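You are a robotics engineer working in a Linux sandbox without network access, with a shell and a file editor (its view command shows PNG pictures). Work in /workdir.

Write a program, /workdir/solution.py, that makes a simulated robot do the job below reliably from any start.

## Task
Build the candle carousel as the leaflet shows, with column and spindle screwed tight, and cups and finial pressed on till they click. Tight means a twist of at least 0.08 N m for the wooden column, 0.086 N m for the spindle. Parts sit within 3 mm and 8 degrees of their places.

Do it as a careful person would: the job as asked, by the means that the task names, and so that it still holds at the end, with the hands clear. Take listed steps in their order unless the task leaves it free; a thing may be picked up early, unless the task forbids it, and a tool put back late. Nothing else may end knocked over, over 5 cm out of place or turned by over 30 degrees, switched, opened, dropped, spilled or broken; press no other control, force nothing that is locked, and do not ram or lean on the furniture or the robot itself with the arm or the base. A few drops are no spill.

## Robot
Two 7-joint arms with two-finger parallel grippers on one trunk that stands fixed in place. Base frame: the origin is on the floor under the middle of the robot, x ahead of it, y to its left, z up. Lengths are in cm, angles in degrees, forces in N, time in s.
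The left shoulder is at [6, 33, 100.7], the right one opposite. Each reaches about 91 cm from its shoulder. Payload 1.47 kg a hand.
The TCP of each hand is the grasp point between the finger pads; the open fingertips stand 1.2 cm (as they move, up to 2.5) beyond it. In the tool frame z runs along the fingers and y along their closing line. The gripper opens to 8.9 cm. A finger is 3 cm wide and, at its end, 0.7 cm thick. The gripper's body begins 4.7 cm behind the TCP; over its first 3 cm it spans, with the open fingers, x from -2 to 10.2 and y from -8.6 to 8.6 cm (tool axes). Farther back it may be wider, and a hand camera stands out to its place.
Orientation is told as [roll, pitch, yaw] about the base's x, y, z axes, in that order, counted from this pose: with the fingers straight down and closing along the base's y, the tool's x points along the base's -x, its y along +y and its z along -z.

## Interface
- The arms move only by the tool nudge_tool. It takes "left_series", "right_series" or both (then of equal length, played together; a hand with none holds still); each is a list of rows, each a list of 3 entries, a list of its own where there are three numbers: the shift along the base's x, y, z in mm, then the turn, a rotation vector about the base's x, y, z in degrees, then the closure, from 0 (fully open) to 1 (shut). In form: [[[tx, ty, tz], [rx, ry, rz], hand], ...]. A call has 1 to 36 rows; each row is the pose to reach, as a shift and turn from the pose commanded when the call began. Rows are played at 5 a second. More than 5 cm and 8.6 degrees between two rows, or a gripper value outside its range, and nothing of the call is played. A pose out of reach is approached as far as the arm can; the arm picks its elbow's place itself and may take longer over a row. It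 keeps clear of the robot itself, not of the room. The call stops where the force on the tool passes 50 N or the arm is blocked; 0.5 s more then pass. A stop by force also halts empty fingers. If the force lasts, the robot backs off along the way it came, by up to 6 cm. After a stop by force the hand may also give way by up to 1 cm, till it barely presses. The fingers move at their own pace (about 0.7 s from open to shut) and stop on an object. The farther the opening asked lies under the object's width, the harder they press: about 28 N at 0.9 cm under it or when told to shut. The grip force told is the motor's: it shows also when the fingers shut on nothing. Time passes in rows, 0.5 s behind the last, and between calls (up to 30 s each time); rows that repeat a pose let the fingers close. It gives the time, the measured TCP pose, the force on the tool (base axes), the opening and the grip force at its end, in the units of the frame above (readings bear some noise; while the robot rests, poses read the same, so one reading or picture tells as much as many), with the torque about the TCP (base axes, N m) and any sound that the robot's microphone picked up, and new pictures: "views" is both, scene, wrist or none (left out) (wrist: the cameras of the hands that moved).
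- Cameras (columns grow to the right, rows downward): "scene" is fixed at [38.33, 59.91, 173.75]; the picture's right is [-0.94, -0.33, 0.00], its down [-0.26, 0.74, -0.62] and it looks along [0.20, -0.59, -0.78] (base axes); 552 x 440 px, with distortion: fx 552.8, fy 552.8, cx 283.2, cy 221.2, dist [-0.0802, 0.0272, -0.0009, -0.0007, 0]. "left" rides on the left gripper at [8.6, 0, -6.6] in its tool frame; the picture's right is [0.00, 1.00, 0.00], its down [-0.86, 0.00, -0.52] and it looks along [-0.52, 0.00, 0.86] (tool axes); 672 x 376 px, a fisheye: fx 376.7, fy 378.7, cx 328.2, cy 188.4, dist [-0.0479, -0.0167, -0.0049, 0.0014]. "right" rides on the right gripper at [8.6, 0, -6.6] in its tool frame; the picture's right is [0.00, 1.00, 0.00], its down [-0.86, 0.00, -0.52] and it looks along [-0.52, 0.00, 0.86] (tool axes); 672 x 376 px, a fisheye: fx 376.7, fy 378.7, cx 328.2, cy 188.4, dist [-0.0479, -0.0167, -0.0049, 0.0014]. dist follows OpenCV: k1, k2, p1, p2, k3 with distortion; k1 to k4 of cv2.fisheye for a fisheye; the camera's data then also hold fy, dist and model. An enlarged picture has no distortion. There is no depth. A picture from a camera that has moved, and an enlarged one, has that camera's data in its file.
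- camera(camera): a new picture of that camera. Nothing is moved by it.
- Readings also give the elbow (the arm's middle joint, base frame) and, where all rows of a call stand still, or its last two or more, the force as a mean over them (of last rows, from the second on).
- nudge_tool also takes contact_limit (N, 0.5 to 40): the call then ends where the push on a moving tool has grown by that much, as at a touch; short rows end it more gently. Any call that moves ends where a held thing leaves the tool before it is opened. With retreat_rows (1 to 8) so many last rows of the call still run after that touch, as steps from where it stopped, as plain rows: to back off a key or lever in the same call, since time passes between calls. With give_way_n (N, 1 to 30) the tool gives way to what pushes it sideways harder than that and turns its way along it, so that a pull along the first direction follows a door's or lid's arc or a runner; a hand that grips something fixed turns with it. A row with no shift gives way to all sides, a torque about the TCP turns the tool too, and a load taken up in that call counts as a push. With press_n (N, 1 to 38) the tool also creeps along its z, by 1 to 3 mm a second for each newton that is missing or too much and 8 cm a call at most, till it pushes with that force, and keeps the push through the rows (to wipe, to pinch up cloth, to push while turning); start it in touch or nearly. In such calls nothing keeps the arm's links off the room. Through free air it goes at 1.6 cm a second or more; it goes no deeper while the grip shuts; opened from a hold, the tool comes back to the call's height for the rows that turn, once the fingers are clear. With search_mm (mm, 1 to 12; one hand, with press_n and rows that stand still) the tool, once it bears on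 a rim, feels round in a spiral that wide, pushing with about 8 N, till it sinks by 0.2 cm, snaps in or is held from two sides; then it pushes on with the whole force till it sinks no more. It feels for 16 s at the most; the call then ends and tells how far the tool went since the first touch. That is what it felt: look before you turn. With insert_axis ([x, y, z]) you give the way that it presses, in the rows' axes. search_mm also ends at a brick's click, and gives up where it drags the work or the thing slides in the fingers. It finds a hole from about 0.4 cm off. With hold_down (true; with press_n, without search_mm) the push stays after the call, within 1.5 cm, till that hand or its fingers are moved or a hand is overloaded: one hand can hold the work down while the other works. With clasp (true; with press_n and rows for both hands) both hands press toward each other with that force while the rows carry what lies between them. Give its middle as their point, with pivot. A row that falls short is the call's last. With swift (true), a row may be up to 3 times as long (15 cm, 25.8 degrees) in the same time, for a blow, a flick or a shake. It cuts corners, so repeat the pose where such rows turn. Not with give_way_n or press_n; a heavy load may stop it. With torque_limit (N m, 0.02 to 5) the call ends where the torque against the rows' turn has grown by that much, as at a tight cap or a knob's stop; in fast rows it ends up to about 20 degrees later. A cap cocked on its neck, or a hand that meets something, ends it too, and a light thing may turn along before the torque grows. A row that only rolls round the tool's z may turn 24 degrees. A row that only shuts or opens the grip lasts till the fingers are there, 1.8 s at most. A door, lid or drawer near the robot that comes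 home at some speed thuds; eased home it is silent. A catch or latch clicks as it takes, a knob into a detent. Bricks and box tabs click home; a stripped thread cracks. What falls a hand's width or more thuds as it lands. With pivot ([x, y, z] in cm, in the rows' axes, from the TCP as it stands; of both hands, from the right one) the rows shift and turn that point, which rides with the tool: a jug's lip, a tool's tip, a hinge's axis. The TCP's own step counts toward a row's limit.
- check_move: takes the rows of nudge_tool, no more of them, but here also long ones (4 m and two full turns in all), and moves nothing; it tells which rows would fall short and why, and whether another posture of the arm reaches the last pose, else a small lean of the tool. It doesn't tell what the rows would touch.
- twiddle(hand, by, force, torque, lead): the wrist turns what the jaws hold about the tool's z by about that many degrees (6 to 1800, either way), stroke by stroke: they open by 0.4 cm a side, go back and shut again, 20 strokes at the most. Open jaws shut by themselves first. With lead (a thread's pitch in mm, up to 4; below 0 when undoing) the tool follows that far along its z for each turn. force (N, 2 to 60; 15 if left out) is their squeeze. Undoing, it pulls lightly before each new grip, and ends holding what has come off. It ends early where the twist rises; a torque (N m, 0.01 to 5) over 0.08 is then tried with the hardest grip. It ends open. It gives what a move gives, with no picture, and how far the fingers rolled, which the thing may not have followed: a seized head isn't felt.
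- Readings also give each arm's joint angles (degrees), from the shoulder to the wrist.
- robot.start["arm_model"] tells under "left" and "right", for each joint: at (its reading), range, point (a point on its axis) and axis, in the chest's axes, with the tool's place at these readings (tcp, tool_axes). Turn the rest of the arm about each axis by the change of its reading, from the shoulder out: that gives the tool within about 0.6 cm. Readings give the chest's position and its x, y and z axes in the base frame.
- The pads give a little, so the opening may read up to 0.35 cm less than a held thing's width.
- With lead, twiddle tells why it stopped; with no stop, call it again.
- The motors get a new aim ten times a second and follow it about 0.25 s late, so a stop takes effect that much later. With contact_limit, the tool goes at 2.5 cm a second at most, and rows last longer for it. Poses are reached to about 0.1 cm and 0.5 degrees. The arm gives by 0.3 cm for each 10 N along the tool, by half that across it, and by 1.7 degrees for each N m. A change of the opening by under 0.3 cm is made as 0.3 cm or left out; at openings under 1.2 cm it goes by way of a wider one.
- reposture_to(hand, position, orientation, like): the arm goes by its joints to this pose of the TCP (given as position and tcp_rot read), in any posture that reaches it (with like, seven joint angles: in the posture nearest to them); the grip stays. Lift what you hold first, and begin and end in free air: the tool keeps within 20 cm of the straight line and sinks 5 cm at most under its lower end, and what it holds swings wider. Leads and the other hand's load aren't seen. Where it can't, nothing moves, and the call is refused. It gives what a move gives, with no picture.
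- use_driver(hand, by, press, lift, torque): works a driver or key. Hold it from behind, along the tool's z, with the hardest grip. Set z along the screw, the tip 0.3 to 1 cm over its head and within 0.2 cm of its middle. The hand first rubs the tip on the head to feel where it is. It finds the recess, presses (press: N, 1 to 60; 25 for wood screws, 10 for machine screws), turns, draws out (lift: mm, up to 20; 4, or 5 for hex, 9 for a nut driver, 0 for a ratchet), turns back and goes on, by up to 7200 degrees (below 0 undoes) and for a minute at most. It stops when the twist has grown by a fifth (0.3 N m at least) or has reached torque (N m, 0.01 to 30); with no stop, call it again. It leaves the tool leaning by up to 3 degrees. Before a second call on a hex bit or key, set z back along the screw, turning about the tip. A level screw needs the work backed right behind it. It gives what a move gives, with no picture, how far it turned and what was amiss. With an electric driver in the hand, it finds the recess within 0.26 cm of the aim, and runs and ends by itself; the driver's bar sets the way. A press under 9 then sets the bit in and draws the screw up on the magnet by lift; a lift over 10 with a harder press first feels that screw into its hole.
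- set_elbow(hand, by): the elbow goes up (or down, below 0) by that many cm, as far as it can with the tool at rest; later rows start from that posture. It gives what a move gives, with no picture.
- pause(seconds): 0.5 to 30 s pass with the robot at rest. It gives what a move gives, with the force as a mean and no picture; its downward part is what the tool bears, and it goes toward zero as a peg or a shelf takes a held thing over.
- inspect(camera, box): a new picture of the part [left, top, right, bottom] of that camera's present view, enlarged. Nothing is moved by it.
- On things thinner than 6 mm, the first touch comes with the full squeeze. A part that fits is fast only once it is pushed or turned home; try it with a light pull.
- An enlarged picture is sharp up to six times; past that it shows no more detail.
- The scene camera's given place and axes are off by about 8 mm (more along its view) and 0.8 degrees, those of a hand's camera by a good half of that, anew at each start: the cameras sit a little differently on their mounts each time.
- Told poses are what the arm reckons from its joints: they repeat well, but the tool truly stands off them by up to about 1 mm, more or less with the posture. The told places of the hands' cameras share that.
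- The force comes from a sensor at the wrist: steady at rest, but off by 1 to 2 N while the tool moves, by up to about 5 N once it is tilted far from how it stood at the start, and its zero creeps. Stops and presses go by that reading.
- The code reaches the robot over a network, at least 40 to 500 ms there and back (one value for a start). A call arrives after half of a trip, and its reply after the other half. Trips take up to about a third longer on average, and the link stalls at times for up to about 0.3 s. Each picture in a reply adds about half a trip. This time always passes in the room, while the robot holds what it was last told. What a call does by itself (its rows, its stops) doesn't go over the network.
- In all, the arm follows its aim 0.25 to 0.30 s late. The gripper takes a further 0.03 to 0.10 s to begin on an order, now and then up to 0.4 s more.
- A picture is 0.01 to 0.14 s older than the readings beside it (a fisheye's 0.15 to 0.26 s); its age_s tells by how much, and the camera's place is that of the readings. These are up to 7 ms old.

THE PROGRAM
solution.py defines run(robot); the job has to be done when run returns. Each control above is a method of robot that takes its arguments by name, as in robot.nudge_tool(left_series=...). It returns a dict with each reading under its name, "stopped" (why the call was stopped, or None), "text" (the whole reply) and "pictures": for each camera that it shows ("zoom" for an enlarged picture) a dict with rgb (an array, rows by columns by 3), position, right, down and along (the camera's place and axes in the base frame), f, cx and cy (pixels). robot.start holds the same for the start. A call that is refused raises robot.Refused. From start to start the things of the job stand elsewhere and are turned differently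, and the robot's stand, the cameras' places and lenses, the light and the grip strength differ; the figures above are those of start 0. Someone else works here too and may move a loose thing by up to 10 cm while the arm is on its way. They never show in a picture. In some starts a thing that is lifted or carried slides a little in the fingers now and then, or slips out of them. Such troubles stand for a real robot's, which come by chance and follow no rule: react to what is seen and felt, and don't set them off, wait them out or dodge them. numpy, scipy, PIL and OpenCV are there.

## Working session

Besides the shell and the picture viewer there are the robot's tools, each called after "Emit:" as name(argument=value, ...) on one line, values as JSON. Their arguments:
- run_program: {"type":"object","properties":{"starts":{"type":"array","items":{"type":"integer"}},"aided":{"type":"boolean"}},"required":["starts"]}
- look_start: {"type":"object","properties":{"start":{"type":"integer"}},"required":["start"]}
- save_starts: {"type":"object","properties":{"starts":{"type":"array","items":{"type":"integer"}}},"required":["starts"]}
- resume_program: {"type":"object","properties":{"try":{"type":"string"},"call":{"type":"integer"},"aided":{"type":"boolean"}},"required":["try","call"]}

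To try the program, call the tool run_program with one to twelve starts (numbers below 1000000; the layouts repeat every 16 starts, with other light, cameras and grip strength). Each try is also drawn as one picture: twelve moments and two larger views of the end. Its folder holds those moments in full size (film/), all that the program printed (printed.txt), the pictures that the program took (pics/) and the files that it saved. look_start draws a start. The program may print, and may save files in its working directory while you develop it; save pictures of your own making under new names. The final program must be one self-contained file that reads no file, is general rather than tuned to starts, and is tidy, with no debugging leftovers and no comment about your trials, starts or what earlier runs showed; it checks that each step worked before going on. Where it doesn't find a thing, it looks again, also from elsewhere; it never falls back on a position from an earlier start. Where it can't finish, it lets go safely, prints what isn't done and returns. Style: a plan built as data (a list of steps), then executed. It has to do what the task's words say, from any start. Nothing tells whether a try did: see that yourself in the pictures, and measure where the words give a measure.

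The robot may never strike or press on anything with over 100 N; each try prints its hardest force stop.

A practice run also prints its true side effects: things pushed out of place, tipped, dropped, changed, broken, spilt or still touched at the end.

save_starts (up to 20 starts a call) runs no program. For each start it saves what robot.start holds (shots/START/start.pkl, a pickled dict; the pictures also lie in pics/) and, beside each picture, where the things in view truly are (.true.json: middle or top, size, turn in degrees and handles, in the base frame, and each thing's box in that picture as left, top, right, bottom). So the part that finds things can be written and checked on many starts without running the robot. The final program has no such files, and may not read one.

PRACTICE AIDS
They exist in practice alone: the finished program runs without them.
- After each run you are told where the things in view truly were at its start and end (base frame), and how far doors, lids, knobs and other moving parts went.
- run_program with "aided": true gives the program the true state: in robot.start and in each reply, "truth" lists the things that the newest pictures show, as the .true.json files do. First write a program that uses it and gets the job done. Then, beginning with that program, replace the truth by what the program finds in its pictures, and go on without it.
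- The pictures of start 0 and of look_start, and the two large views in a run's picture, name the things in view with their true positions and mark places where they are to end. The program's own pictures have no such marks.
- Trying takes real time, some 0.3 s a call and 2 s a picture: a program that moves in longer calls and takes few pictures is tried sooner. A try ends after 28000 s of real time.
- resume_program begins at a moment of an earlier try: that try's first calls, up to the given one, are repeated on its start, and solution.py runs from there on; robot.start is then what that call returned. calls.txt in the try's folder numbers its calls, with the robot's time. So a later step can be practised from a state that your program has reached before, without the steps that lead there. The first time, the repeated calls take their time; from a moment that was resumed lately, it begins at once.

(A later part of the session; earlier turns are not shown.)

```bash
cd /workdir && cat dev/src/10_geometry.py dev/src/20_parts.py
```

```text
"""Builds the candle carousel with two arms.

Every part is found by fitting its outline to the hand cameras' pictures: on the
table, again in the fingers over its seat, and once more after it is let go.
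PLAN, at the end of the file, lists the steps. Units are cm, degrees and N.
"""
from dataclasses import dataclass
from functools import lru_cache
from itertools import product

import cv2
import numpy as np
from numpy.linalg import inv, norm
from scipy.optimize import least_squares
from scipy.spatial import ConvexHull
from scipy.spatial.transform import Rotation


class Trouble(Exception):
    """A step did not go as it should."""


class Slipped(Trouble):
    """The held part has left the fingers."""


# ---------------------------------------------------------------- geometry

UP = np.array([0.0, 0.0, 1.0])


def frame(at=(0, 0, 0), turn=(0, 0, 0)):
    """A 4 x 4 pose from a place and a rotation vector or matrix."""
    pose = np.eye(4)
    turn = np.asarray(turn, float)
    pose[:3, :3] = turn if turn.ndim == 2 else cv2.Rodrigues(np.radians(turn))[0]
    pose[:3, 3] = at
    return pose


def upright(at, yaw=0.0):
    return frame(at, (0, 0, yaw))


def shifted(pose, by):
    return frame(by) @ pose


def apply(pose, points):
    return np.asarray(points, float) @ pose[:3, :3].T + pose[:3, 3]


def wrap(angle, period=360.0):
    return (angle + period / 2) % period - period / 2


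def bearing(vector):
    return np.degrees(np.arctan2(vector[1], vector[0]))


def polar(radius, angle, z=0.0):
    return np.array([radius * np.cos(np.radians(angle)), radius * np.sin(np.radians(angle)), z])


def angle_between(a, b):
    return np.degrees(np.arctan2(norm(np.cross(a, b)), np.dot(a, b)))


def turn_between(a, b):
    """The rotation vector, in base axes, that turns pose a as pose b is."""
    return Rotation.from_matrix(b[:3, :3] @ a[:3, :3].T).as_rotvec(degrees=True)


def swing(a, b):
    """The shortest rotation vector that takes direction a to direction b."""
    axis = np.cross(a, b)
    return axis / norm(axis) * angle_between(a, b) if norm(axis) > 1e-9 else np.zeros(3)


def about(point, turn):
    """The motion that turns about a point."""
    return frame(point, turn) @ frame(-np.asarray(point))


class Solid:
    """A convex body, given by its corners."""

    def __init__(self, corners):
        self.corners = np.asarray(corners, float)
        faces = np.unique(ConvexHull(self.corners).equations.round(5), axis=0)
        self.normals, self.offsets = faces[:, :3], -faces[:, 3]
        self.middle = self.corners.mean(0)
        self.radius = norm(self.corners - self.middle, axis=1).max()


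def box(xs, ys, zs):
    return Solid(list(product(xs, ys, zs)))


def pierce(points, ways, solids, pose, grow):
    """How far each ray runs until it has left the solids, widened by grow, behind; else 0."""
    points = apply(inv(pose), points)
    ways = np.broadcast_to(ways, points.shape) @ pose[:3, :3]
    depth = np.zeros(len(points))
    for solid in solids:
        toward = solid.middle - points
        along = np.maximum(np.einsum("ij,ij->i", toward, ways), 0)
        aside = np.einsum("ij,ij->i", toward, toward) - along ** 2
        near = np.flatnonzero(aside < (solid.radius + 2 * max(grow, 0)) ** 2)
        if not len(near):
            continue
        rate = ways[near] @ solid.normals.T
        rate[np.abs(rate) < 1e-9] = 1e-9
        wider = grow * np.sqrt(np.abs(1 - rate ** 2)) if grow > 0 else grow
        cross = (solid.offsets + wider - points[near] @ solid.normals.T) / rate
        enter = np.where(rate < 0, cross, 0).max(1)
        leave = np.where(rate > 0, cross, np.inf).min(1)
        depth[near] = np.maximum(depth[near], np.where(leave > enter, leave, 0))
    return depth


def ring(radius, z, count, at=(0, 0)):
    angle = np.arange(count) * 2 * np.pi / count
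    return np.c_[at[0] + radius * np.cos(angle), at[1] + radius * np.sin(angle), np.full(count, z)]


class Shape:
    """A rigid thing: convex solids, and the edges by which a camera knows it."""

    def __init__(self, pitch=0.2):
        self.pitch = pitch
        self.solids = []
        self.cones = []
        self.edges = np.zeros((0, 7))    # point, tangent, how deep it may lie in the solids
        self.cloud = np.zeros((0, 3))    # points on the surface, for keeping clear of it

    def add_edges(self, points, tangents, sunk):
        tangents = np.broadcast_to(tangents, points.shape)
        tangents = tangents / norm(tangents, axis=1, keepdims=True)
        self.edges = np.vstack([self.edges, np.c_[points, tangents, np.full(len(points), sunk)]])
        return self

    def add_solid(self, lower, upper):
        self.solids.append(Solid(np.vstack([lower, upper])))
        mesh = np.concatenate([np.linspace(lower, upper, 2 + int(norm(upper[0] - lower[0]))),
                               np.linspace(upper, np.tile(upper.mean(0), (len(upper), 1)), 12)])
        side = norm(upper - np.roll(upper, 1, 0), axis=1).max()
        mesh = np.linspace(mesh, np.roll(mesh, 1, 1), 1 + int(side), endpoint=False).reshape(-1, 3)
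        cloud = np.vstack([upper, self.cloud, mesh])
        self.cloud = cloud[np.unique((cloud / (3 * self.pitch)).round(), axis=0, return_index=True)[1]]

    def along(self, a, b):
        count = max(1, round(norm(b - a) / self.pitch))
        return a + np.outer((np.arange(count) + 0.5) / count, b - a)

    def loop(self, corners, sunk=0.0):
        corners = np.asarray(corners, float)
        for a, b in zip(corners, np.roll(corners, -1, 0)):
            self.add_edges(self.along(a, b), b - a, sunk)
        return self

    def circle(self, radius, z, at=(0, 0), sunk=0.0):
        points = ring(radius, z, max(16 if sunk else 8, round(2 * np.pi * radius / self.pitch)), at)
        return self.add_edges(points, np.cross(UP, points - [at[0], at[1], z]), sunk)

    def hole(self, radius, z, at=(0, 0), chamfer=0.12):
        return self.circle(radius + chamfer, z, at, 0.3).circle(radius, z - chamfer, at, 0.3)

    def lathe(self, *profile):
        """Adds a turned body about z; the profile is (radius, z) from the foot up."""
        for radius, z in profile:
            self.circle(radius, z)
        for (r0, z0), (r1, z1) in zip(profile, profile[1:]):
            if z1 > z0:
                count = 20 if r0 < 2 else 64
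                self.cones.append((r0, z0, r1, z1))
                self.add_solid(ring(r0, z0, count), ring(r1, z1, count))
        return self

    def prism(self, outline, z0, z1, pose=np.eye(4), corners=True):
        lower, upper = (apply(pose, np.c_[outline, np.full(len(outline), z)]) for z in (z0, z1))
        self.add_solid(lower, upper)
        for a, b in zip(lower, upper) if corners else ():
            self.add_edges(self.along(a, b), b - a, 0.0)
        return self.loop(lower).loop(upper)

    def outline(self, eye):
        """Points, tangents and weights of the edges seen from eye, all in the shape's frame."""
        rows = [self.edges]
        for r0, z0, r1, z1 in self.cones:
            cosine = (r0 + (r1 - r0) * (eye[2] - z0) / (z1 - z0)) / max(norm(eye[:2]), 1e-6)
            for side in (-1, 1) if abs(cosine) < 1 else ():
                angle = bearing(eye) + side * np.degrees(np.arccos(cosine))
                a, b = polar(r0, angle, z0), polar(r1, angle, z1)
                rows += [np.r_[point, (b - a) / norm(b - a), 0.0] for point in self.along(a, b)]
        rows = np.vstack(rows)
        ways = eye - rows[:, :3]
        ways /= norm(ways, axis=1, keepdims=True)
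        seen = pierce(rows[:, :3], ways, self.solids, np.eye(4), -0.01) <= rows[:, 6]
        points, tangents, sunk, ways = rows[seen, :3], rows[seen, 3:6], rows[seen, 6], ways[seen]
        aside = np.cross(ways, tangents)
        aside *= 0.05 / np.maximum(norm(aside, axis=1, keepdims=True), 1e-6)
        backed = [pierce(points + side * aside + 30 * ways, -ways, self.solids, np.eye(4), 0) > 0
                  for side in (-1, 1)]
        crease = backed[0] & backed[1]
        return points, tangents, np.where(sunk > 0, 0.6, np.where(crease, 0.25, 1.0))


def rectangle(x0, x1, y0, y1):
    return [(x0, y0), (x1, y0), (x1, y1), (x0, y1)]


# ---------------------------------------------------------------- the kit and the robot

TABLE = 74.0
TABLE_AREA = ((51.0, 98.0), (-64.0, 48.0))
WORK_SITE = np.array([60.2, -3.0])      # where both hands reach the base from straight above
SHOULDERS = {"left": np.array([6, 33, 100.7]), "right": np.array([6, -33, 100.7])}
LOOKOUTS = {"left": [(66, 18), (66, 3), (76, 12), (66, 32)],
            "right": [(72, -38), (70, -20), (80, -32), (68, -50)]}


@dataclass(eq=False)
class Kind:
    name: str
    shape: Shape
    colour: str
    hand: str
    repeat: float = 0.0         # it looks the same after this turn; 0 if it is round
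    width: float = 0.0          # between the pads
    grip: tuple = (0.0, 0.0)    # x and lowest z of the fingertips
    spins: tuple = ()           # the ways that the hand may face it; any if there is none
    entry: float = 0.0          # how far it goes into or over its seat

    @property
    def height(self):
        return self.shape.cloud[:, 2].max()


def base_shape():
    shape = Shape(0.4).lathe((9.48, 0.08), (9.48, 1.92)).lathe((0.28, 2.0), (0.28, 3.1), (0.2, 3.2))
    for k in range(3):
        shape.hole(0.39, 2.0, polar(7.0, 120 * k)).hole(0.93, 2.0, polar(5.6, 120 * k + 60))
    return shape


def disc_shape():
    shape = Shape()
    shape.add_solid(ring(2.75, 0, 24), ring(2.75, 0.9, 24))
    rim = [polar(2.76 + 0.14 * np.cos(np.radians(12 * a)), a) for a in np.arange(0, 360, 5.0)]
    return shape.loop(rim, 0.5).loop(rim + 0.9 * UP, 0.3).hole(0.33, 0.9)


def hub_shape():
    shape = Shape().lathe((3.89, 0.06), (3.89, 1.44)).lathe((0.99, 1.5), (0.99, 3.4)).hole(0.31, 3.4, chamfer=0.05)
    for angle, (half, z) in product(range(0, 360, 60), ((0.48, 1.5), (0.37, 1.38))):
        corners = np.c_[rectangle(2.8 - half, 2.8 + half, -half, half), np.full(4, z)]
        shape.loop(apply(upright((0, 0, 0), angle), corners), 0.3)
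    return shape


def vane_shape():
    side = [(2.84, 0.79), (8.03, 2.2), (9.17, 1.82), (9.68, 0.85)]
    blade = [(x, -y) for x, y in side] + side[::-1]
    return (Shape().prism(rectangle(-0.35, 0.35, -0.35, 0.35), 0, 1.1)
            .prism(rectangle(-0.54, 3.63, -0.58, 0.58), 1.12, 2.38)
            .prism(blade, -0.09, 0.09, frame((0, 0, 1.75), (30, 0, 0))))


BASE = Kind("base", base_shape(), "wood", "right", 120, 0.56, (0, 2.15))
TREE = Kind("tree", Shape().lathe((0.89, 0.05), (0.89, 1.4), (1.49, 1.4), (1.49, 2.4), (0.9, 3.1), (1.2, 3.1),
                                  (1.2, 3.9), (0.6, 4.6), (0.85, 4.6), (0.1, 6.4)),
            "green", "left", 0, 2.97, (0, 1.25), entry=0.8)
CUP = Kind("cup", Shape().lathe((0.39, 0.05), (0.39, 1.0), (1.5, 1.0), (1.79, 1.25)).lathe((1.0, 1.25), (1.0, 2.8))
           .hole(0.73, 2.8, chamfer=0.14), "brass", "left", 0, 2.0, (0, 1.45), entry=1.0)
COLUMN = Kind("column", Shape().lathe((1.2, 0), (1.2, 2.2), (0.92, 2.7), (0.92, 4.2), (1.2, 4.75), (1.2, 8.3),
                                      (0.28, 8.3), (0.28, 10.25)),
              "wood", "left", 0, 2.4, (0, 5.6), entry=1.2)
DISC = Kind("disc", disc_shape(), "red", "right", 30, 5.7, (0, 0.12), tuple(range(15, 360, 30)), 2.0)
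SPINDLE = Kind("spindle", Shape().lathe((0.8, 0), (0.8, 11.0), (0.28, 11.0), (0.28, 15.4)),
               "brass", "left", 0, 1.6, (0, 9.0), entry=1.1)
CANDLE = Kind("candle", Shape().lathe((0.69, 0.04), (0.69, 6.7), (0.2, 7.6), (0.11, 7.6), (0.11, 8.3)),
              "red", "left", 0, 1.4, (0, 4.6), entry=1.4)
HUB = Kind("hub", hub_shape(), "red", "right", 60, 2.0, (0, 1.7), entry=4.4)
VANE = Kind("vane", vane_shape(), "wood", "right", 360, 1.2, (1.0, 1.25), (0, 180), 1.1)
FINIAL = Kind("finial", Shape(0.1).lathe((0.79, 0), (0.79, 1.15), (0.75, 1.65), (0.4, 2.1), (0.11, 2.9)),
              "brass", "right", 0, 1.57, (0, 0.2), entry=1.0)
RACK = Kind("rack", Shape(0.4).prism(rectangle(-9.9, 9.9, -4.9, 4.9), 0, 2.2), "wood", "left", 360)
HOLDER = Kind("vane holder", Shape(0.4).prism(rectangle(-5.05, 5.05, -7.93, 7.93), 0, 2.2), "wood", "right", 180)

# Where the parts wait in the rack and the holder.
SLOTS = {
    RACK: [(CUP, frame((x, -2.7, 1.2))) for x in (7.5, 2.5, -2.5)]
    + [(CANDLE, frame((x, 2.7, 0.6))) for x in (7.5, 2.5, -2.5)]
    + [(COLUMN, frame((-7.5, -2.7, 0.6))), (SPINDLE, frame((-7.5, 2.7, 0.6)))],
    HOLDER: [(VANE, upright((0, 0, 0), yaw) @ frame((1.25, y, 1.1))) for yaw in (0, 180) for y in (-5.5, 0, 5.5)],
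}

# What each kind of part sits on in the carousel, and where.
SEATS = {
    TREE: (BASE, [frame(polar(5.6, 120 * k + 60, 1.2)) for k in range(3)]),
    CUP: (BASE, [frame(polar(7.0, 120 * k, 1.0)) for k in range(3)]),
    COLUMN: (BASE, [frame((0, 0, 2.0))]),
    DISC: (BASE, [frame((0, 0, 10.3))]),
    SPINDLE: (BASE, [frame((0, 0, 11.2))]),
    CANDLE: (BASE, [frame(polar(7.0, 120 * k, 2.4)) for k in range(3)]),
    HUB: (BASE, [frame((0, 0, 22.2))]),
    VANE: (HUB, [upright(polar(2.8, 60 * k, 0.4), 60 * k) for k in range(6)]),
    FINIAL: (BASE, [frame((0, 0, 25.7))]),
}

FULL_GAP = 8.9
CAMERA = frame((8.61, 0, -6.64), [[0, -0.8565, -0.5161], [1, 0, 0], [0, -0.5161, 0.8565]])
TOOL_DOWN = np.diag([-1.0, 1.0, -1.0])


def finger_length(gap):
    """How far the fingertips stand beyond the TCP; they swing on links."""
    return np.sqrt(5.5 ** 2 - (gap / 2 - 0.9) ** 2) - 2.95


@lru_cache(maxsize=None)
def hand_solids(gap):
    """Fingers, links, body and camera of a hand, in its tool frame."""
    half, tip = gap / 2, finger_length(gap)
    solids = []
    for side in (-1, 1):
        link = [(half + 0.1, tip - 4.2), (half + 1.5, tip - 4.2), (5.2 + 0.9 * half, tip - 6.7), (1.5, -7.0)]
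        solids += [box((-1.6, 1.6), (side * half, side * (half + 0.72)), (tip - 4.3, tip - 0.4)),
                   Solid([(x * wide, side * y, z) for x in (-1, 1) for y in (half, half + 0.72)
                          for wide, z in ((1.6, tip - 0.45), (1.47, tip - 0.13), (1.15, tip))]),
                   box((-0.85, 0.85), (side * (half + 0.6), side * (half + 1.35)), (tip - 4.3, tip - 1.0)),
                   Solid([(x, side * y, z) for x in (-1.4, 1.4) for y, z in link])]
    body = [*product((-2.5, 2.5), (-5.3, 5.3), [-4.6]), *product((-3.75, 3.75), (-4.8, 4.8), [-15])]
    stick = [(x, y, z) for y in (-0.6, 0.6) for x, z in ((3, -12), (3, -13.5), (9, -8), (9, -9.8))]
    return solids + [Solid(body), Solid(stick), box((-3.8, 5.3), (-3.8, 3.8), (-28, -15)),
                     box((-5.4, -3), (-2.6, 2.6), (-12, -8.1)), box((7.3, 11), (-1.5, 1.5), (-9.8, -6.5))]


def attitude(heading, tilt):
    """Tool axes with the camera toward heading and the fingers leaning that way by tilt."""
    return Rotation.from_euler("yz", [-tilt, heading], degrees=True).as_matrix() @ np.diag([1.0, -1, -1])


def grip_pose(kind, spin, tilt):
    """The tool's pose, in the part's frame, when it holds the part."""
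    lean = np.radians(abs(tilt))
    tip = polar(0.8 * np.clip(tilt / 20, -1, 1), spin, 1.15 * np.sin(lean) + 0.45 * (1 - np.cos(lean)))
    tip += [kind.grip[0], 0, kind.grip[1]]
    return frame(tip, attitude(spin, tilt)) @ frame((0, 0, -finger_length(kind.width)))


class Thing:
    """A part, the rack or the holder. Its pose is kept relative to what carries it, if anything does."""

    def __init__(self, kind, pose, carrier=None):
        self.kind, self.carrier, self.offset = kind, carrier, pose
        self.seat = None

    @property
    def pose(self):
        return self.offset if self.carrier is None else self.carrier.pose @ self.offset

    @pose.setter
    def pose(self, pose):
        self.offset = pose if self.carrier is None else inv(self.carrier.pose) @ pose

    def rest_on(self, carrier, pose=None):
        pose = self.pose if pose is None else pose
        self.carrier = carrier
        self.pose = pose

    def rides_on(self, other):
        return self.carrier is other or isinstance(self.carrier, Thing) and self.carrier.rides_on(other)

    @property
    def at(self):
        return self.pose[:3, 3]

    @property
    def body(self):
        return self.kind.shape, self.pose

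    @property
    def cloud(self):
        return apply(self.pose, self.kind.shape.cloud)
```

```bash
cd /workdir && cat dev/src/30_vision.py dev/src/35_spot.py
```

```text
# ---------------------------------------------------------------- vision

BINS = 12                       # edge directions that are told apart


class View:
    """An enlarged (pinhole) picture of a hand camera."""

    def __init__(self, picture, mount, gap):
        axes = np.array([picture["right"], picture["down"], picture["along"]]).T
        self.told = frame(picture["position"], Rotation.from_matrix(axes).as_matrix())
        self.remount(mount)
        self.tool = self.told @ inv(CAMERA)
        self.fingers = hand_solids(round(gap, 1))[:9], self.tool
        self.f = picture["f"]
        self.centre = np.array([picture["cx"], picture["cy"]]) - 0.5
        self.rgb = np.asarray(picture["rgb"])
        self.size = np.array(self.rgb.shape[1::-1])
        self.tones = cv2.GaussianBlur(16 * np.sqrt(self.rgb.astype(np.float32) + 8), (0, 0), 1.0)
        gx, gy = (cv2.Sobel(self.tones, -1, *way, scale=0.125) for way in ((1, 0), (0, 1)))
        self.tensor = (gx * gx).sum(2), (gx * gy).sum(2), (gy * gy).sum(2)
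        self.grain = 0.4 + float(np.median(np.sqrt(self.tensor[0] + self.tensor[2])[::4, ::4]))
        self.edge_maps = {}

    def remount(self, mount):
        self.pose = self.told @ mount
        self.eye = self.pose[:3, 3]

    def project(self, points):
        local = (points - self.eye) @ self.pose[:3, :3]
        return local[..., :2] / np.maximum(local[..., 2:], 0.1) * self.f + self.centre

    def shows(self, pixels):
        return ((pixels > 4) & (pixels < self.size - 5)).all(-1)

    def hides(self, points, screens):
        """Which points lie behind the fingers or the screens, each given as (solids, pose)."""
        ways = self.eye - points
        ways /= norm(ways, axis=1, keepdims=True)
        hidden = np.zeros(len(points), bool)
        for solids, pose in [self.fingers, *screens]:
            hidden |= pierce(points, ways, solids, pose, 0.08) > 0.3
        return hidden

    def edges(self, spread):
        """For each direction, how surely an edge lies within so many pixels of each pixel."""
        if spread not in self.edge_maps:
            xx, xy, yy = self.tensor
            angles = np.arange(BINS) * np.pi / BINS
            slope = [np.sqrt(np.abs(xx * c * c + 2 * xy * c * s + yy * s * s))
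                     for c, s in zip(np.cos(angles).tolist(), np.sin(angles).tolist())]
            disc = cv2.getStructuringElement(cv2.MORPH_ELLIPSE, (2 * spread + 1,) * 2)
            maps = []
            for k in range(BINS):
                excess = np.maximum(slope[k] - 2 * slope[k - BINS // 2] - self.grain, 0)
                sure = cv2.dilate(excess / (excess + 2 * self.grain), disc)
                maps.append(cv2.GaussianBlur(sure, (0, 0), 0.6 * spread))
            self.edge_maps = {spread: np.pad(maps, ((0, 0), (1, 1), (1, 1)))}
        return self.edge_maps[spread]

    def match(self, pixels, normals, reach):
        """The offset along each normal to the likeliest edge, and how sure that edge is."""
        steps = np.arange(-reach - 2, reach + 3)
        lines = pixels[:, None] + steps[:, None] * normals[:, None]
        aside = (normals[:, ::-1] * [1, -1])[:, None]
        tones = sum(cv2.remap(self.tones, (lines + k * aside).astype(np.float32), None, cv2.INTER_LINEAR,
                              borderMode=cv2.BORDER_REPLICATE) for k in (-2, 0, 2)) / 3
        slope = norm(tones[:, 2:] - tones[:, :-2], axis=2) / 2
        before, peak, after = slope[:, :-2], slope[:, 1:-1], slope[:, 2:]
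        excess = np.maximum(peak - 1.2 * self.grain, 0) * (peak >= before) * (peak > after)
        liking = np.sqrt(excess) * np.exp(-(steps[2:-2] / reach) ** 2)
        best = np.arange(len(pixels)), liking.argmax(1)
        bend = np.minimum(before[best] - 2 * peak[best] + after[best], -1e-6)
        fine = np.clip((before[best] - after[best]) / (2 * bend), -0.5, 0.5)
        return steps[2:-2][best[1]] + fine, np.minimum(excess[best] / self.grain, 1)


class Trace:
    """The edges that some bodies, each given as (shape, pose), would show in a view."""

    def __init__(self, view, bodies, screens=()):
        self.view = view
        rows, self.whole = [], 0.0
        for index, (shape, pose) in enumerate(bodies):
            points, tangents, weights = shape.outline(apply(inv(pose), view.eye))
            self.whole += weights.sum()
            row = np.c_[apply(pose, points), tangents @ pose[:3, :3].T, weights]
            row = row[view.shows(view.project(row[:, :3]))]
            others = [(other.solids, at) for k, (other, at) in enumerate(bodies) if k != index]
            rows.append(row[~view.hides(row[:, :3], [*others, *screens])])
        rows = np.vstack(rows)
        self.points, self.tangents, self.weights = rows[:, :3], rows[:, 3:6], rows[:, 6]

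    def pixels(self, motion=np.eye(4)):
        """Where the edge points are in the picture after a motion, and their normals there."""
        pixels = self.view.project(apply(motion, self.points))
        along = self.view.project(apply(motion, self.points + 0.01 * self.tangents)) - pixels
        return pixels, along[:, ::-1] * [1, -1] / np.maximum(norm(along, axis=1, keepdims=True), 1e-9)

    def rates(self, axes, motion=np.eye(4)):
        """Pixels of travel for each cm along and each degree about the given axes."""
        points = apply(motion, self.points)
        ways = [*axes[:3, :3].T, *(np.radians(np.cross(a, points - axes[:3, 3])) for a in axes[:3, :3].T)]
        pixels = self.view.project(points)
        return np.stack([self.view.project(points + 0.01 * way) - pixels for way in ways], 2) * 100


@dataclass
class Fit:
    pose: np.ndarray
    quality: float              # share of the visible edges that the pictures bear out
    seen: float                 # share of the edges that is visible

    def holds(self, quality=0.55, seen=0.15):
        return self.quality >= quality and self.seen >= seen


def motion_of(axes, change):
    return axes @ frame(change[:3], change[3:]) @ inv(axes)


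def sweep(trace, axes, span, count):
    """The best few changes of pose on a grid over the span, and the grid's step in pixels."""
    thin = slice(None, None, 1 + len(trace.points) // 300)
    pixels, normals = (a[thin] for a in trace.pixels())
    rates = trace.rates(axes)[thin]
    across = np.abs(np.einsum("nij,ni->nj", rates, normals))
    travel = np.quantile(across, 0.95, axis=0) * span
    step = next((s for s in (3, 4, 6, 8, 12, 16, 24) if np.prod(2 * np.round(travel / s) + 1) < 20000), 32)
    halves = np.round(travel / step).astype(int)
    cells = np.stack(np.meshgrid(*(np.arange(-n, n + 1) for n in halves), indexing="ij"), -1).reshape(-1, 6)
    changes = cells * span / np.maximum(halves, 1)
    maps = trace.view.edges(step // 2)
    bins = np.round(np.arctan2(normals[:, 1], normals[:, 0]) / np.pi * BINS).astype(int) % BINS
    scores = []
    for batch in np.array_split(changes, 1 + len(changes) // 2000):
        u, v = (np.clip(pixels[:, k] + batch @ rates[:, k].T + 1.5, 0, trace.view.size[k] + 1).astype(int)
                for k in (0, 1))
        scores.append(maps[bins, v, u] @ trace.weights[thin])
    scores = np.concatenate(scores) * (1 - 0.03 * norm(cells / np.maximum(halves, 1), axis=1))
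    best = []
    while len(best) < count and scores.max() > 0:
        index = scores.argmax()
        best.append(changes[index])
        scores[np.abs(cells - cells[index]).max(1) <= 2] = 0
    return best, step


def refine(traces, axes, span, change, reaches):
    """Draws traces, made at the given change of pose, onto the edges. Gives change and quality."""
    undo = inv(motion_of(axes, change))
    prior = np.diag(4 / np.maximum(span, 1e-4) ** 2)
    quality = 0.0
    for reach in reaches:
        motion = motion_of(axes, change) @ undo
        rates, offsets, weights, slack = [], [], [], []
        for trace in traces:
            pixels, normals = trace.pixels(motion)
            offset, sure = trace.view.match(pixels, normals, reach)
            rates.append(np.einsum("nij,ni->nj", trace.rates(axes @ frame(change[:3]), motion), normals))
            offsets.append(offset)
            weights.append(sure * trace.weights)
            slack.append(0.8 + 0.015 * trace.view.f / norm(trace.points - trace.view.eye, axis=1))
        rates, offsets, weights, slack = (np.concatenate(a) for a in (rates, offsets, weights, slack))
        step = np.zeros(6)
        for _ in range(4):
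            trust = weights / (1 + ((offsets - rates @ step) / (0.3 * reach)) ** 2) / reach ** 2
            step = np.linalg.solve((rates.T * trust) @ rates + prior,
                                   (rates.T * trust) @ offsets - prior @ change)
        change = change + step
        close = np.abs(offsets - rates @ step) < slack
        quality = weights[close].sum() / sum(trace.weights.sum() for trace in traces)
    return change, quality


def fit(views, bodies, span, screens=(), axes=None):
    """Moves bodies as one, by up to span (3 cm and 3 degrees, in axes), to where the views show them."""
    pose, span = bodies[0][1], np.asarray(span, float)
    axes = frame(pose[:3, 3]) if axes is None else axes

    def traced(change):
        moved = [(shape, motion_of(axes, change) @ at) for shape, at in bodies]
        return [trace for trace in (Trace(view, moved, screens) for view in views) if len(trace.points) > 8]

    best = Fit(pose, 0.0, 0.0)
    traces = traced(np.zeros(6))
    starts, step = sweep(traces[0], axes, span, 3) if traces else ([], 0)
    for change in starts:
        quality = 0.0
        for reaches in ((step + 2, step // 2 + 3, 4), (4, 3, 3)):
            traces = traced(change)
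            if traces:
                change, quality = refine(traces, axes, span, change, reaches)
        if traces and quality > best.quality + 0.02:
            seen = max(trace.weights.sum() / trace.whole for trace in traces)
            best = Fit(motion_of(axes, change) @ pose, quality, seen)
        if best.quality > 0.8:
            break
    return best


CELL = 0.25                     # of the table's map


def colour_map(view, colour, z):
    """The table's area at height z: 1 where the view shows that colour, 0 where not, NaN where it can't tell."""
    xs, ys = (np.arange(low, high, CELL) for low, high in TABLE_AREA)
    points = np.stack(np.meshgrid(xs, ys, [z], indexing="ij"), -1)[:, :, 0]
    pixels = view.project(points)
    known = view.shows(pixels)
    known[known] = ~view.hides(points[known], ())
    logs = np.log(cv2.remap(cv2.GaussianBlur(view.rgb, (0, 0), 1.2), pixels.astype(np.float32), None,
                            cv2.INTER_LINEAR) + 4.0)
    red, blue = (tint - np.median(tint[known]) for tint in (logs[..., 0] - logs[..., 1], logs[..., 2] - logs[..., 1]))
    found = {"green": (red < -0.2) & (blue < -0.1),
             "red": (red > 0.55) & (blue > -0.3),
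             "brass": (red > 0) & (blue < -0.55),
             "wood": (red > 0) & (red - blue > 0.22)}[colour]
    return np.where(known, found, np.nan)


def footprint(bodies):
    """A filter that answers 1 to the bodies as seen from above, standing clear of their like."""
    corners = [apply(pose, solid.corners)[:, 1::-1] / CELL for shape, pose in bodies for solid in shape.solids]
    half = int(max(np.abs(c).max() for c in corners)) + 6
    inside = np.zeros((2 * half + 1,) * 2, np.uint8)
    for c in corners:
        cv2.fillConvexPoly(inside, cv2.convexHull(np.round(c + half).astype(np.int32)), 1)
    near, far = (cv2.dilate(inside, cv2.getStructuringElement(cv2.MORPH_ELLIPSE, (n, n))) for n in (3, 11))
    return inside / inside.sum() - (far - near) / (far - near).sum()


def spot(views, colour, rests, count):
    """The likeliest places for a thing of that colour. Each rest is its bodies, lying one way at the origin."""
    maps, peaks = {}, []
    for bodies in rests:
        z = round(float(apply(bodies[0][1], bodies[0][0].cloud)[:, 2].mean()))
        if z not in maps:
            layers = np.array([colour_map(view, colour, z) for view in views])
            maps[z] = np.nansum(layers, 0) / np.maximum(np.isfinite(layers).sum(0), 1)
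        answer = cv2.filter2D(maps[z], -1, footprint(bodies), borderType=cv2.BORDER_CONSTANT)
        for cell in np.argwhere((answer > 0.3) & (answer == cv2.dilate(answer, np.ones((9, 9))))):
            by = [*(cell * CELL + np.array(TABLE_AREA)[:, 0]), 0]
            peaks.append((answer[tuple(cell)], [(shape, shifted(pose, by)) for shape, pose in bodies]))
    kept = []
    for _, bodies in sorted(peaks, key=lambda peak: -peak[0]):
        pose = bodies[0][1]
        if all(norm(pose[:3, 3] - other[0][1][:3, 3]) > 2.5 or norm(turn_between(pose, other[0][1])) > 25
               for other in kept):
            kept.append(bodies)
        if len(kept) == count:
            break
    return kept


def solve_mount(views, shape, pose):
    """A hand camera's true pose on its mount, from views of a level thing; and the worst view's miss in pixels."""
    x = np.r_[np.zeros(6), pose[:3, 3], bearing(pose[:3, 0])]
    poses = [fit([view], [(shape, pose)], (2, 2, 1, 0, 0, 3)).pose for view in views]
    for _ in range(3):
        marks = []
        for view, seen in zip(views, poses):
            trace = Trace(view, [(shape, seen)])
            pixels, normals = trace.pixels()
            offsets, sure = view.match(pixels, normals, 3)
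            good = sure > 0.5
            marks.append((apply(inv(seen), trace.points[good]),
                          (pixels + offsets[:, None] * normals)[good], normals[good]))
        if min(len(points) for points, _, _ in marks) < 50:
            return np.eye(4), pose, np.inf

        def misses(x):
            for view, (points, pixels, normals) in zip(views, marks):
                view.remount(frame(x[:3], x[3:6]))
                yield ((view.project(apply(upright(x[6:9], x[9]), points)) - pixels) * normals).sum(1)

        x = least_squares(lambda x: np.concatenate([*misses(x), x[:6]]), x, loss="soft_l1", f_scale=0.5).x
        miss = max(np.median(np.abs(m)) for m in misses(x))
        poses = [fit([view], [(shape, upright(x[6:9], x[9]))], (0.2, 0.2, 0.2, 0, 0, 0.5)).pose for view in views]
    return frame(x[:3], x[3:6]), upright(x[6:9], x[9]), miss
```

```bash
cd /workdir && cat dev/src/40_arm.py dev/src/50_room.py dev/src/60_bench.py
```

```text
# ---------------------------------------------------------------- an arm

class Arm:
    """One arm: its motions, its fingers and its camera."""

    def __init__(self, robot, side):
        self.robot, self.side, self.shoulder = robot, side, SHOULDERS[side]
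        self.lens = robot.start["pictures"][side]
        self.mount = np.eye(4)
        self.take_in(robot.start)
        self.opening = FULL_GAP
        self.held = None

    def read(self, name):
        return np.array(self.reply[f"{self.side}_{name}"])

    def take_in(self, reply):
        self.reply = reply
        turn = Rotation.from_euler("xyz", self.read("tcp_rot"), degrees=True).as_matrix()
        self.pose = self.aim = frame(self.read("position"), turn @ TOOL_DOWN)
        self.gap = float(self.read("finger_gap"))

    def azimuth(self, point):
        return bearing(np.asarray(point)[:2] - self.shoulder[:2])

    def wrist_turn(self, pose):
        """About how far the last joint stands from its middle."""
        return wrap(bearing(pose[:3, 1]) + 90 - self.azimuth(apply(pose, (0, 0, -24.7))))

    def wrist(self, pose):
        flange = apply(pose, (0, 0, -24.7))
        forearm = polar(0.85, self.azimuth(flange), -0.5)
        outward = forearm - (forearm @ pose[:3, 2]) * pose[:3, 2]
        return flange - 7.6 * outward / max(norm(outward), 0.1)

    def spare_reach(self, pose):
        return 64.2 - norm(self.wrist(pose) - self.shoulder)

    def manages(self, pose):
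        return self.spare_reach(pose) > 0 and abs(self.wrist_turn(pose)) < 140

    def command(self, name, **arguments):
        self.take_in(getattr(self.robot, name)(**arguments))
        if self.held and self.opening == 0 and self.gap < 0.25:
            raise Slipped(f"the {self.held.kind.name} has slipped out of the {self.side} hand")

    def play(self, poses, **options):
        """Goes through the poses, one a row. Tells whether it went all the way."""
        for first in range(0, len(poses), 36):
            chunk = poses[first:first + 36]
            rows = [[(10 * (pose[:3, 3] - self.aim[:3, 3])).tolist(), turn_between(self.aim, pose).tolist(),
                     float(np.clip(1 - self.opening / FULL_GAP, 0, 1))] for pose in chunk]
            self.command("nudge_tool", **{f"{self.side}_series": rows}, **options)
            if self.reply["stopped"] or "out of reach" in self.reply["text"]:
                return False
            if "press_n" not in options:
                self.aim = chunk[-1]
        return True

    def between(self, start, goal, share):
        """A pose on the way from start to goal that turns the wrist through its middle, not past its stops."""
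        yaw = self.wrist_turn(goal) - self.wrist_turn(start)
        yaw += wrap(bearing(goal[:3, 1]) - bearing(start[:3, 1]) - yaw)
        rest = turn_between(start, upright((0, 0, 0), -yaw) @ goal)
        turn = upright((0, 0, 0), share * yaw) @ frame(turn=share * rest) @ start
        return frame(start[:3, 3] + share * (goal[:3, 3] - start[:3, 3]), turn[:3, :3])

    def line(self, start, goal, pace):
        turn = 10 * norm(turn_between(start, self.between(start, goal, 0.1)))
        count = int(np.ceil(max(norm(goal[:3, 3] - start[:3, 3]) / pace, turn / 7.5, 0.5)))
        return [self.between(start, goal, (k + 1) / count) for k in range(count)]

    def move(self, *goals, pace=3.0, settle=0, **options):
        poses = [pose for a, b in zip([self.aim, *goals], goals) for pose in self.line(a, b, pace)]
        return self.play(poses + poses[-1:] * settle, **options)

    def set_fingers(self, opening):
        self.opening = opening
        self.play([self.aim] * 2)

    def pixel(self, ray):
        """Where a ray (x and y over z, in the camera's axes) meets the fisheye's picture."""
        angle = np.arctan(norm(ray))
        bent = angle * (1 + sum(k * angle ** (2 * n + 2) for n, k in enumerate(self.lens["dist"])))
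        scale = np.array([self.lens["f"], self.lens["fy"]]) * bent / max(norm(ray), 1e-9)
        return [self.lens["cx"], self.lens["cy"]] + scale * ray

    def look(self, points, margin):
        """An enlarged picture that shows the points with a margin around them."""
        local = apply(inv(self.pose @ CAMERA @ self.mount), points)
        depth = np.maximum(local[:, 2:], 1.0)
        low = np.clip(((local[:, :2] - margin) / depth).min(0), -0.8, 0.5)
        high = np.clip(((local[:, :2] + margin) / depth).max(0), -0.5, 0.8)
        middle, half = np.clip((low + high) / 2, -0.5, 0.5), max((high - low).max() / 2, 0.16)
        left, right = (self.pixel(middle + [side * half, 0]) for side in (-1, 1))
        height, width = np.shape(self.lens["rgb"])[:2]
        row = int(np.clip((left[1] + right[1] + 2 * self.pixel(middle)[1]) / 4, 10, height - 10))
        part = [int(max(left[0], 0)), row - 10, int(min(right[0], width)), row + 10]
        view = View(self.robot.inspect(camera=self.side, box=part)["pictures"]["zoom"], self.mount, self.gap)
        self.pose = self.aim = view.tool
        return view

    def viewpoint(self, point, distance, heading, tilt):
        """The pose from which the camera has the point ahead of it, clear of the fingers."""
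        turn = attitude(heading, tilt)
        sight = turn @ CAMERA[:3, :3] @ [0, -0.1, 0.995]
        return frame(np.asarray(point) - distance * sight - turn @ CAMERA[:3, 3], turn)

    def park_pose(self):
        heading = 12 * np.sign(self.shoulder[1])
        return frame(self.shoulder + polar(54, heading, 3), attitude(heading, 0))

    def unwind(self):
        """Takes the posture with the elbow up and the wrist in its middle, at the parking pose."""
        pose = self.park_pose()
        angles = Rotation.from_matrix(pose[:3, :3] @ TOOL_DOWN).as_euler("xyz", degrees=True)
        self.command("reposture_to", hand=self.side, position=pose[:3, 3].tolist(), orientation=angles.tolist(),
                     like=[-12, 10, 0, 100, 0, 80, 0])

    def is_wound(self):
        joints = self.read("joint angles")
        return max(abs(joints[0]), abs(joints[2]), abs(joints[4])) > 95


# ---------------------------------------------------------------- keeping clear

WRIST_LINK = [Solid([*product((-3.8, 3.8), (-3.8, 3.8), [-18]), *product((-3.8, 12), (-5.5, 5.5), (-21.3, -29))])]
MARGINS = (1.2, 0.7, 0.3)       # from roomy to tight
PLAY = 1.3                      # the fingers come and go this much wider than the part
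LOOK_HEIGHT = 4.0               # the last look at a part is from this far above the grip
HOVER = 1.8                     # a carried part waits this far above its seat's mouth


def lift_needed(arm, pose, gap, cloud, margin, load=()):
    """How far a hand with its load, given as bodies in the tool's frame, must rise to be above the cloud."""
    solids = hand_solids(round(gap, 1))
    toward = (arm.wrist(pose) - apply(pose, (0, 0, -24.7))) / 7.6
    link = frame(pose[:3, 3], np.array([toward, np.cross(pose[:3, 2], toward), pose[:3, 2]]).T)
    groups = [(solids, pose), (WRIST_LINK, link), *((shape.solids, pose @ at) for shape, at in load)]
    cloud = cloud[norm(cloud[:, :2] - pose[:2, 3], axis=1) < 16 + 25 * norm(pose[:2, 2])]
    lowest = min(apply(at, solid.corners)[:, 2].min() for group, at in groups[:2] for solid in group)
    return max(TABLE + 0.03 - lowest, *(pierce(cloud, -UP, group, at, margin).max(initial=0) for group, at in groups))


def ease(arm, pose, gap, cloud, rise, target, load=()):
    """How good a pose is to come down to from so far above, looking at the target; -inf if it can't be done."""
    above = shifted(pose, rise * UP)
    if not (arm.manages(pose) and arm.manages(above)):
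        return -np.inf
    room = next((margin for margin in MARGINS if lift_needed(arm, pose, gap, cloud, margin, load) <= 0), -np.inf)
    sight = apply(above, CAMERA[:3, 3]) - target
    along = np.clip((cloud - target) @ sight / (sight @ sight), 0.2, 1)
    blocked = (norm(cloud - target - np.outer(along, sight), axis=1) < 0.9).any()
    stretch = max(0.0, 1.5 - arm.spare_reach(above))
    return 2 * room - 0.8 * blocked - 0.4 * stretch - 0.6 * (arm.wrist_turn(pose) / 120) ** 2


def overhang(pose, thing):
    """How far the camera reaches into a slope that rises just behind the thing, where the leaflet may lean."""
    corners = apply(pose, hand_solids(FULL_GAP)[-1].corners)
    foot = max(81.0, thing.cloud[:, 0].max() + 1)
    return (corners[:, 0] - foot - 0.5 * (corners[:, 2] - TABLE)).max()


def route(arm, goal, cloud, load, headroom):
    """Poses that take the hand to the goal, over or around what stands in the way."""
    gap = max(arm.gap, arm.opening)

    def over(stops, margin):
        poses = stops[:1] + [pose for a, b in zip(stops, stops[1:]) for pose in arm.line(a, b, 1.5)]
        heights = np.array([pose[2, 3] + lift_needed(arm, pose, gap, cloud + headroom * UP, margin, load)
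                            for pose in poses])
        raised = np.where(heights > [pose[2, 3] for pose in poses], heights, 0)
        heights = np.max([heights, np.r_[raised[1:], 0], np.r_[0, raised[:-1]]], axis=0)
        heights = np.minimum(np.maximum.accumulate(heights), np.maximum.accumulate(heights[::-1])[::-1])
        poses = [shifted(pose, (z - pose[2, 3]) * UP) for pose, z in zip(poses, heights)]
        poses = [stops[0], *poses, goal]
        length = norm(np.diff([pose[:3, 3] for pose in poses], axis=0), axis=1).sum()
        return (length if all(arm.spare_reach(pose) > -0.3 for pose in poses[1:]) else np.inf), poses

    start = arm.aim
    for margin in (1.2, 0.6, 0.25):
        routes = [over([start, goal], margin)]
        if routes[0][0] > norm(goal[:3, 3] - start[:3, 3]) + 25:
            routes += [over([start, shifted(end, polar(9, angle)), goal], margin)
                       for end in (start, goal) for angle in range(0, 360, 45)]
        length, poses = min(routes, key=lambda found: found[0])
        if length < np.inf:
            return poses[1:]
    raise Trouble(f"the {arm.side} hand finds no free way")


# ---------------------------------------------------------------- the bench

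class Bench:
    """What is known of the things on the table, and the looking and travelling among them."""

    def __init__(self, robot):
        self.arms = {side: Arm(robot, side) for side in SHOULDERS}
        self.things = []

    def every(self, kind):
        return [thing for thing in self.things if thing.kind is kind]

    def group(self, thing):
        """The thing and all that it carries."""
        return [thing] + [other for other in self.things if other.rides_on(thing)]

    def cloud(self, without=()):
        return np.vstack([np.zeros((0, 3))] + [thing.cloud for thing in self.things if thing not in without])

    def screens(self, without=()):
        return [(thing.kind.shape.solids, thing.pose) for thing in self.things if thing not in without]

    def take_turn(self, side):
        """The arm of that side, once the other one is out of its way."""
        for arm in self.arms.values():
            if arm.side != side or arm.is_wound():
                self.park(arm)
        return self.arms[side]

    def park(self, arm):
        if norm(arm.pose[:3, 3] - arm.park_pose()[:3, 3]) > 2:
            self.travel(arm, arm.park_pose(), settle=0)
        if arm.is_wound():
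            arm.unwind()

    def travel(self, arm, goal, settle=4, headroom=1.5):
        carried = self.group(arm.held) if arm.held else []
        load = [(thing.kind.shape, inv(arm.pose) @ thing.pose) for thing in carried]
        if not arm.move(*route(arm, goal, self.cloud(carried), load, headroom), settle=settle):
            raise Trouble(f"the {arm.side} hand was held up on its way")

    def measure(self, views, things, span, axes=None):
        """Fits things, as one body, to the views."""
        return fit(views, [thing.body for thing in things], span, self.screens(things), axes)

    def overview(self, arm, xy):
        point = np.r_[xy, TABLE]
        arm.opening = FULL_GAP
        poses = (arm.viewpoint(point, 36, arm.azimuth(point), tilt) for tilt in range(20, 60, 5))
        self.travel(arm, next(pose for pose in poses if arm.spare_reach(pose) > 1))
        return arm.look([point], 23)

    def detect(self, views, kind, count):
        """Up to so many things of a kind that stand free on the table, by the views."""
        turns = np.arange(0, kind.repeat or 1, 10)
        rests = [[(kind.shape, pose)] + [(part.shape, pose @ slot) for part, slot in SLOTS.get(kind, ())]
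                 for pose in (upright(TABLE * UP, yaw) for yaw in (turns if kind in SLOTS else [0]))]
        fits = []
        for bodies in spot(views, kind.colour, rests, count + 4):
            at = bodies[0][1][:3, 3]
            near = sorted(views, key=lambda view: norm(view.project(at) - view.size / 2))[:2]
            first = fit(near[:1], bodies, (1.5, 1.5, 0, 0, 0, 8 if kind in SLOTS else kind.repeat / 2))
            bodies = [(shape, first.pose @ inv(bodies[0][1]) @ pose) for shape, pose in bodies]
            second = fit(near[1:], bodies, (0.5, 0.5, 0, 0, 0, min(kind.repeat, 2)))
            print("   detect", kind.name, at.round(1), first.pose[:3, 3].round(2), round(first.quality, 2), round(first.seen, 2), round(second.quality, 2), round(second.seen, 2))  #D
            if first.holds(0.5, 0.3) and second.holds(0.45, 0.1) and norm((first.pose - second.pose)[:, 3]) < 0.7:
                fits.append(first)
        poses = []
        for found in sorted(fits, key=lambda found: -found.quality):
            if all(norm((found.pose - pose)[:, 3]) > 2 for pose in poses):
                poses.append(found.pose)
        return poses[:count]

    def survey(self, side, wanted):
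        """Looks over one side of the table, from more places if need be, for so many things of each kind."""
        arm = self.take_turn(side)
        views = [self.overview(arm, LOOKOUTS[side][0])]
        wanted = dict(wanted)
        for lookout in LOOKOUTS[side][1:]:
            views.append(self.overview(arm, lookout))
            for kind, count in list(wanted.items()):
                poses = self.detect(views, kind, count)
                if len(poses) == count:
                    del wanted[kind]
                    for pose in poses:
                        thing = Thing(kind, pose)
                        self.things += [thing] + [Thing(part, slot, thing) for part, slot in SLOTS.get(kind, ())]
            if not wanted:
                return
        raise Trouble("not found: " + ", ".join(kind.name for kind in wanted))
```

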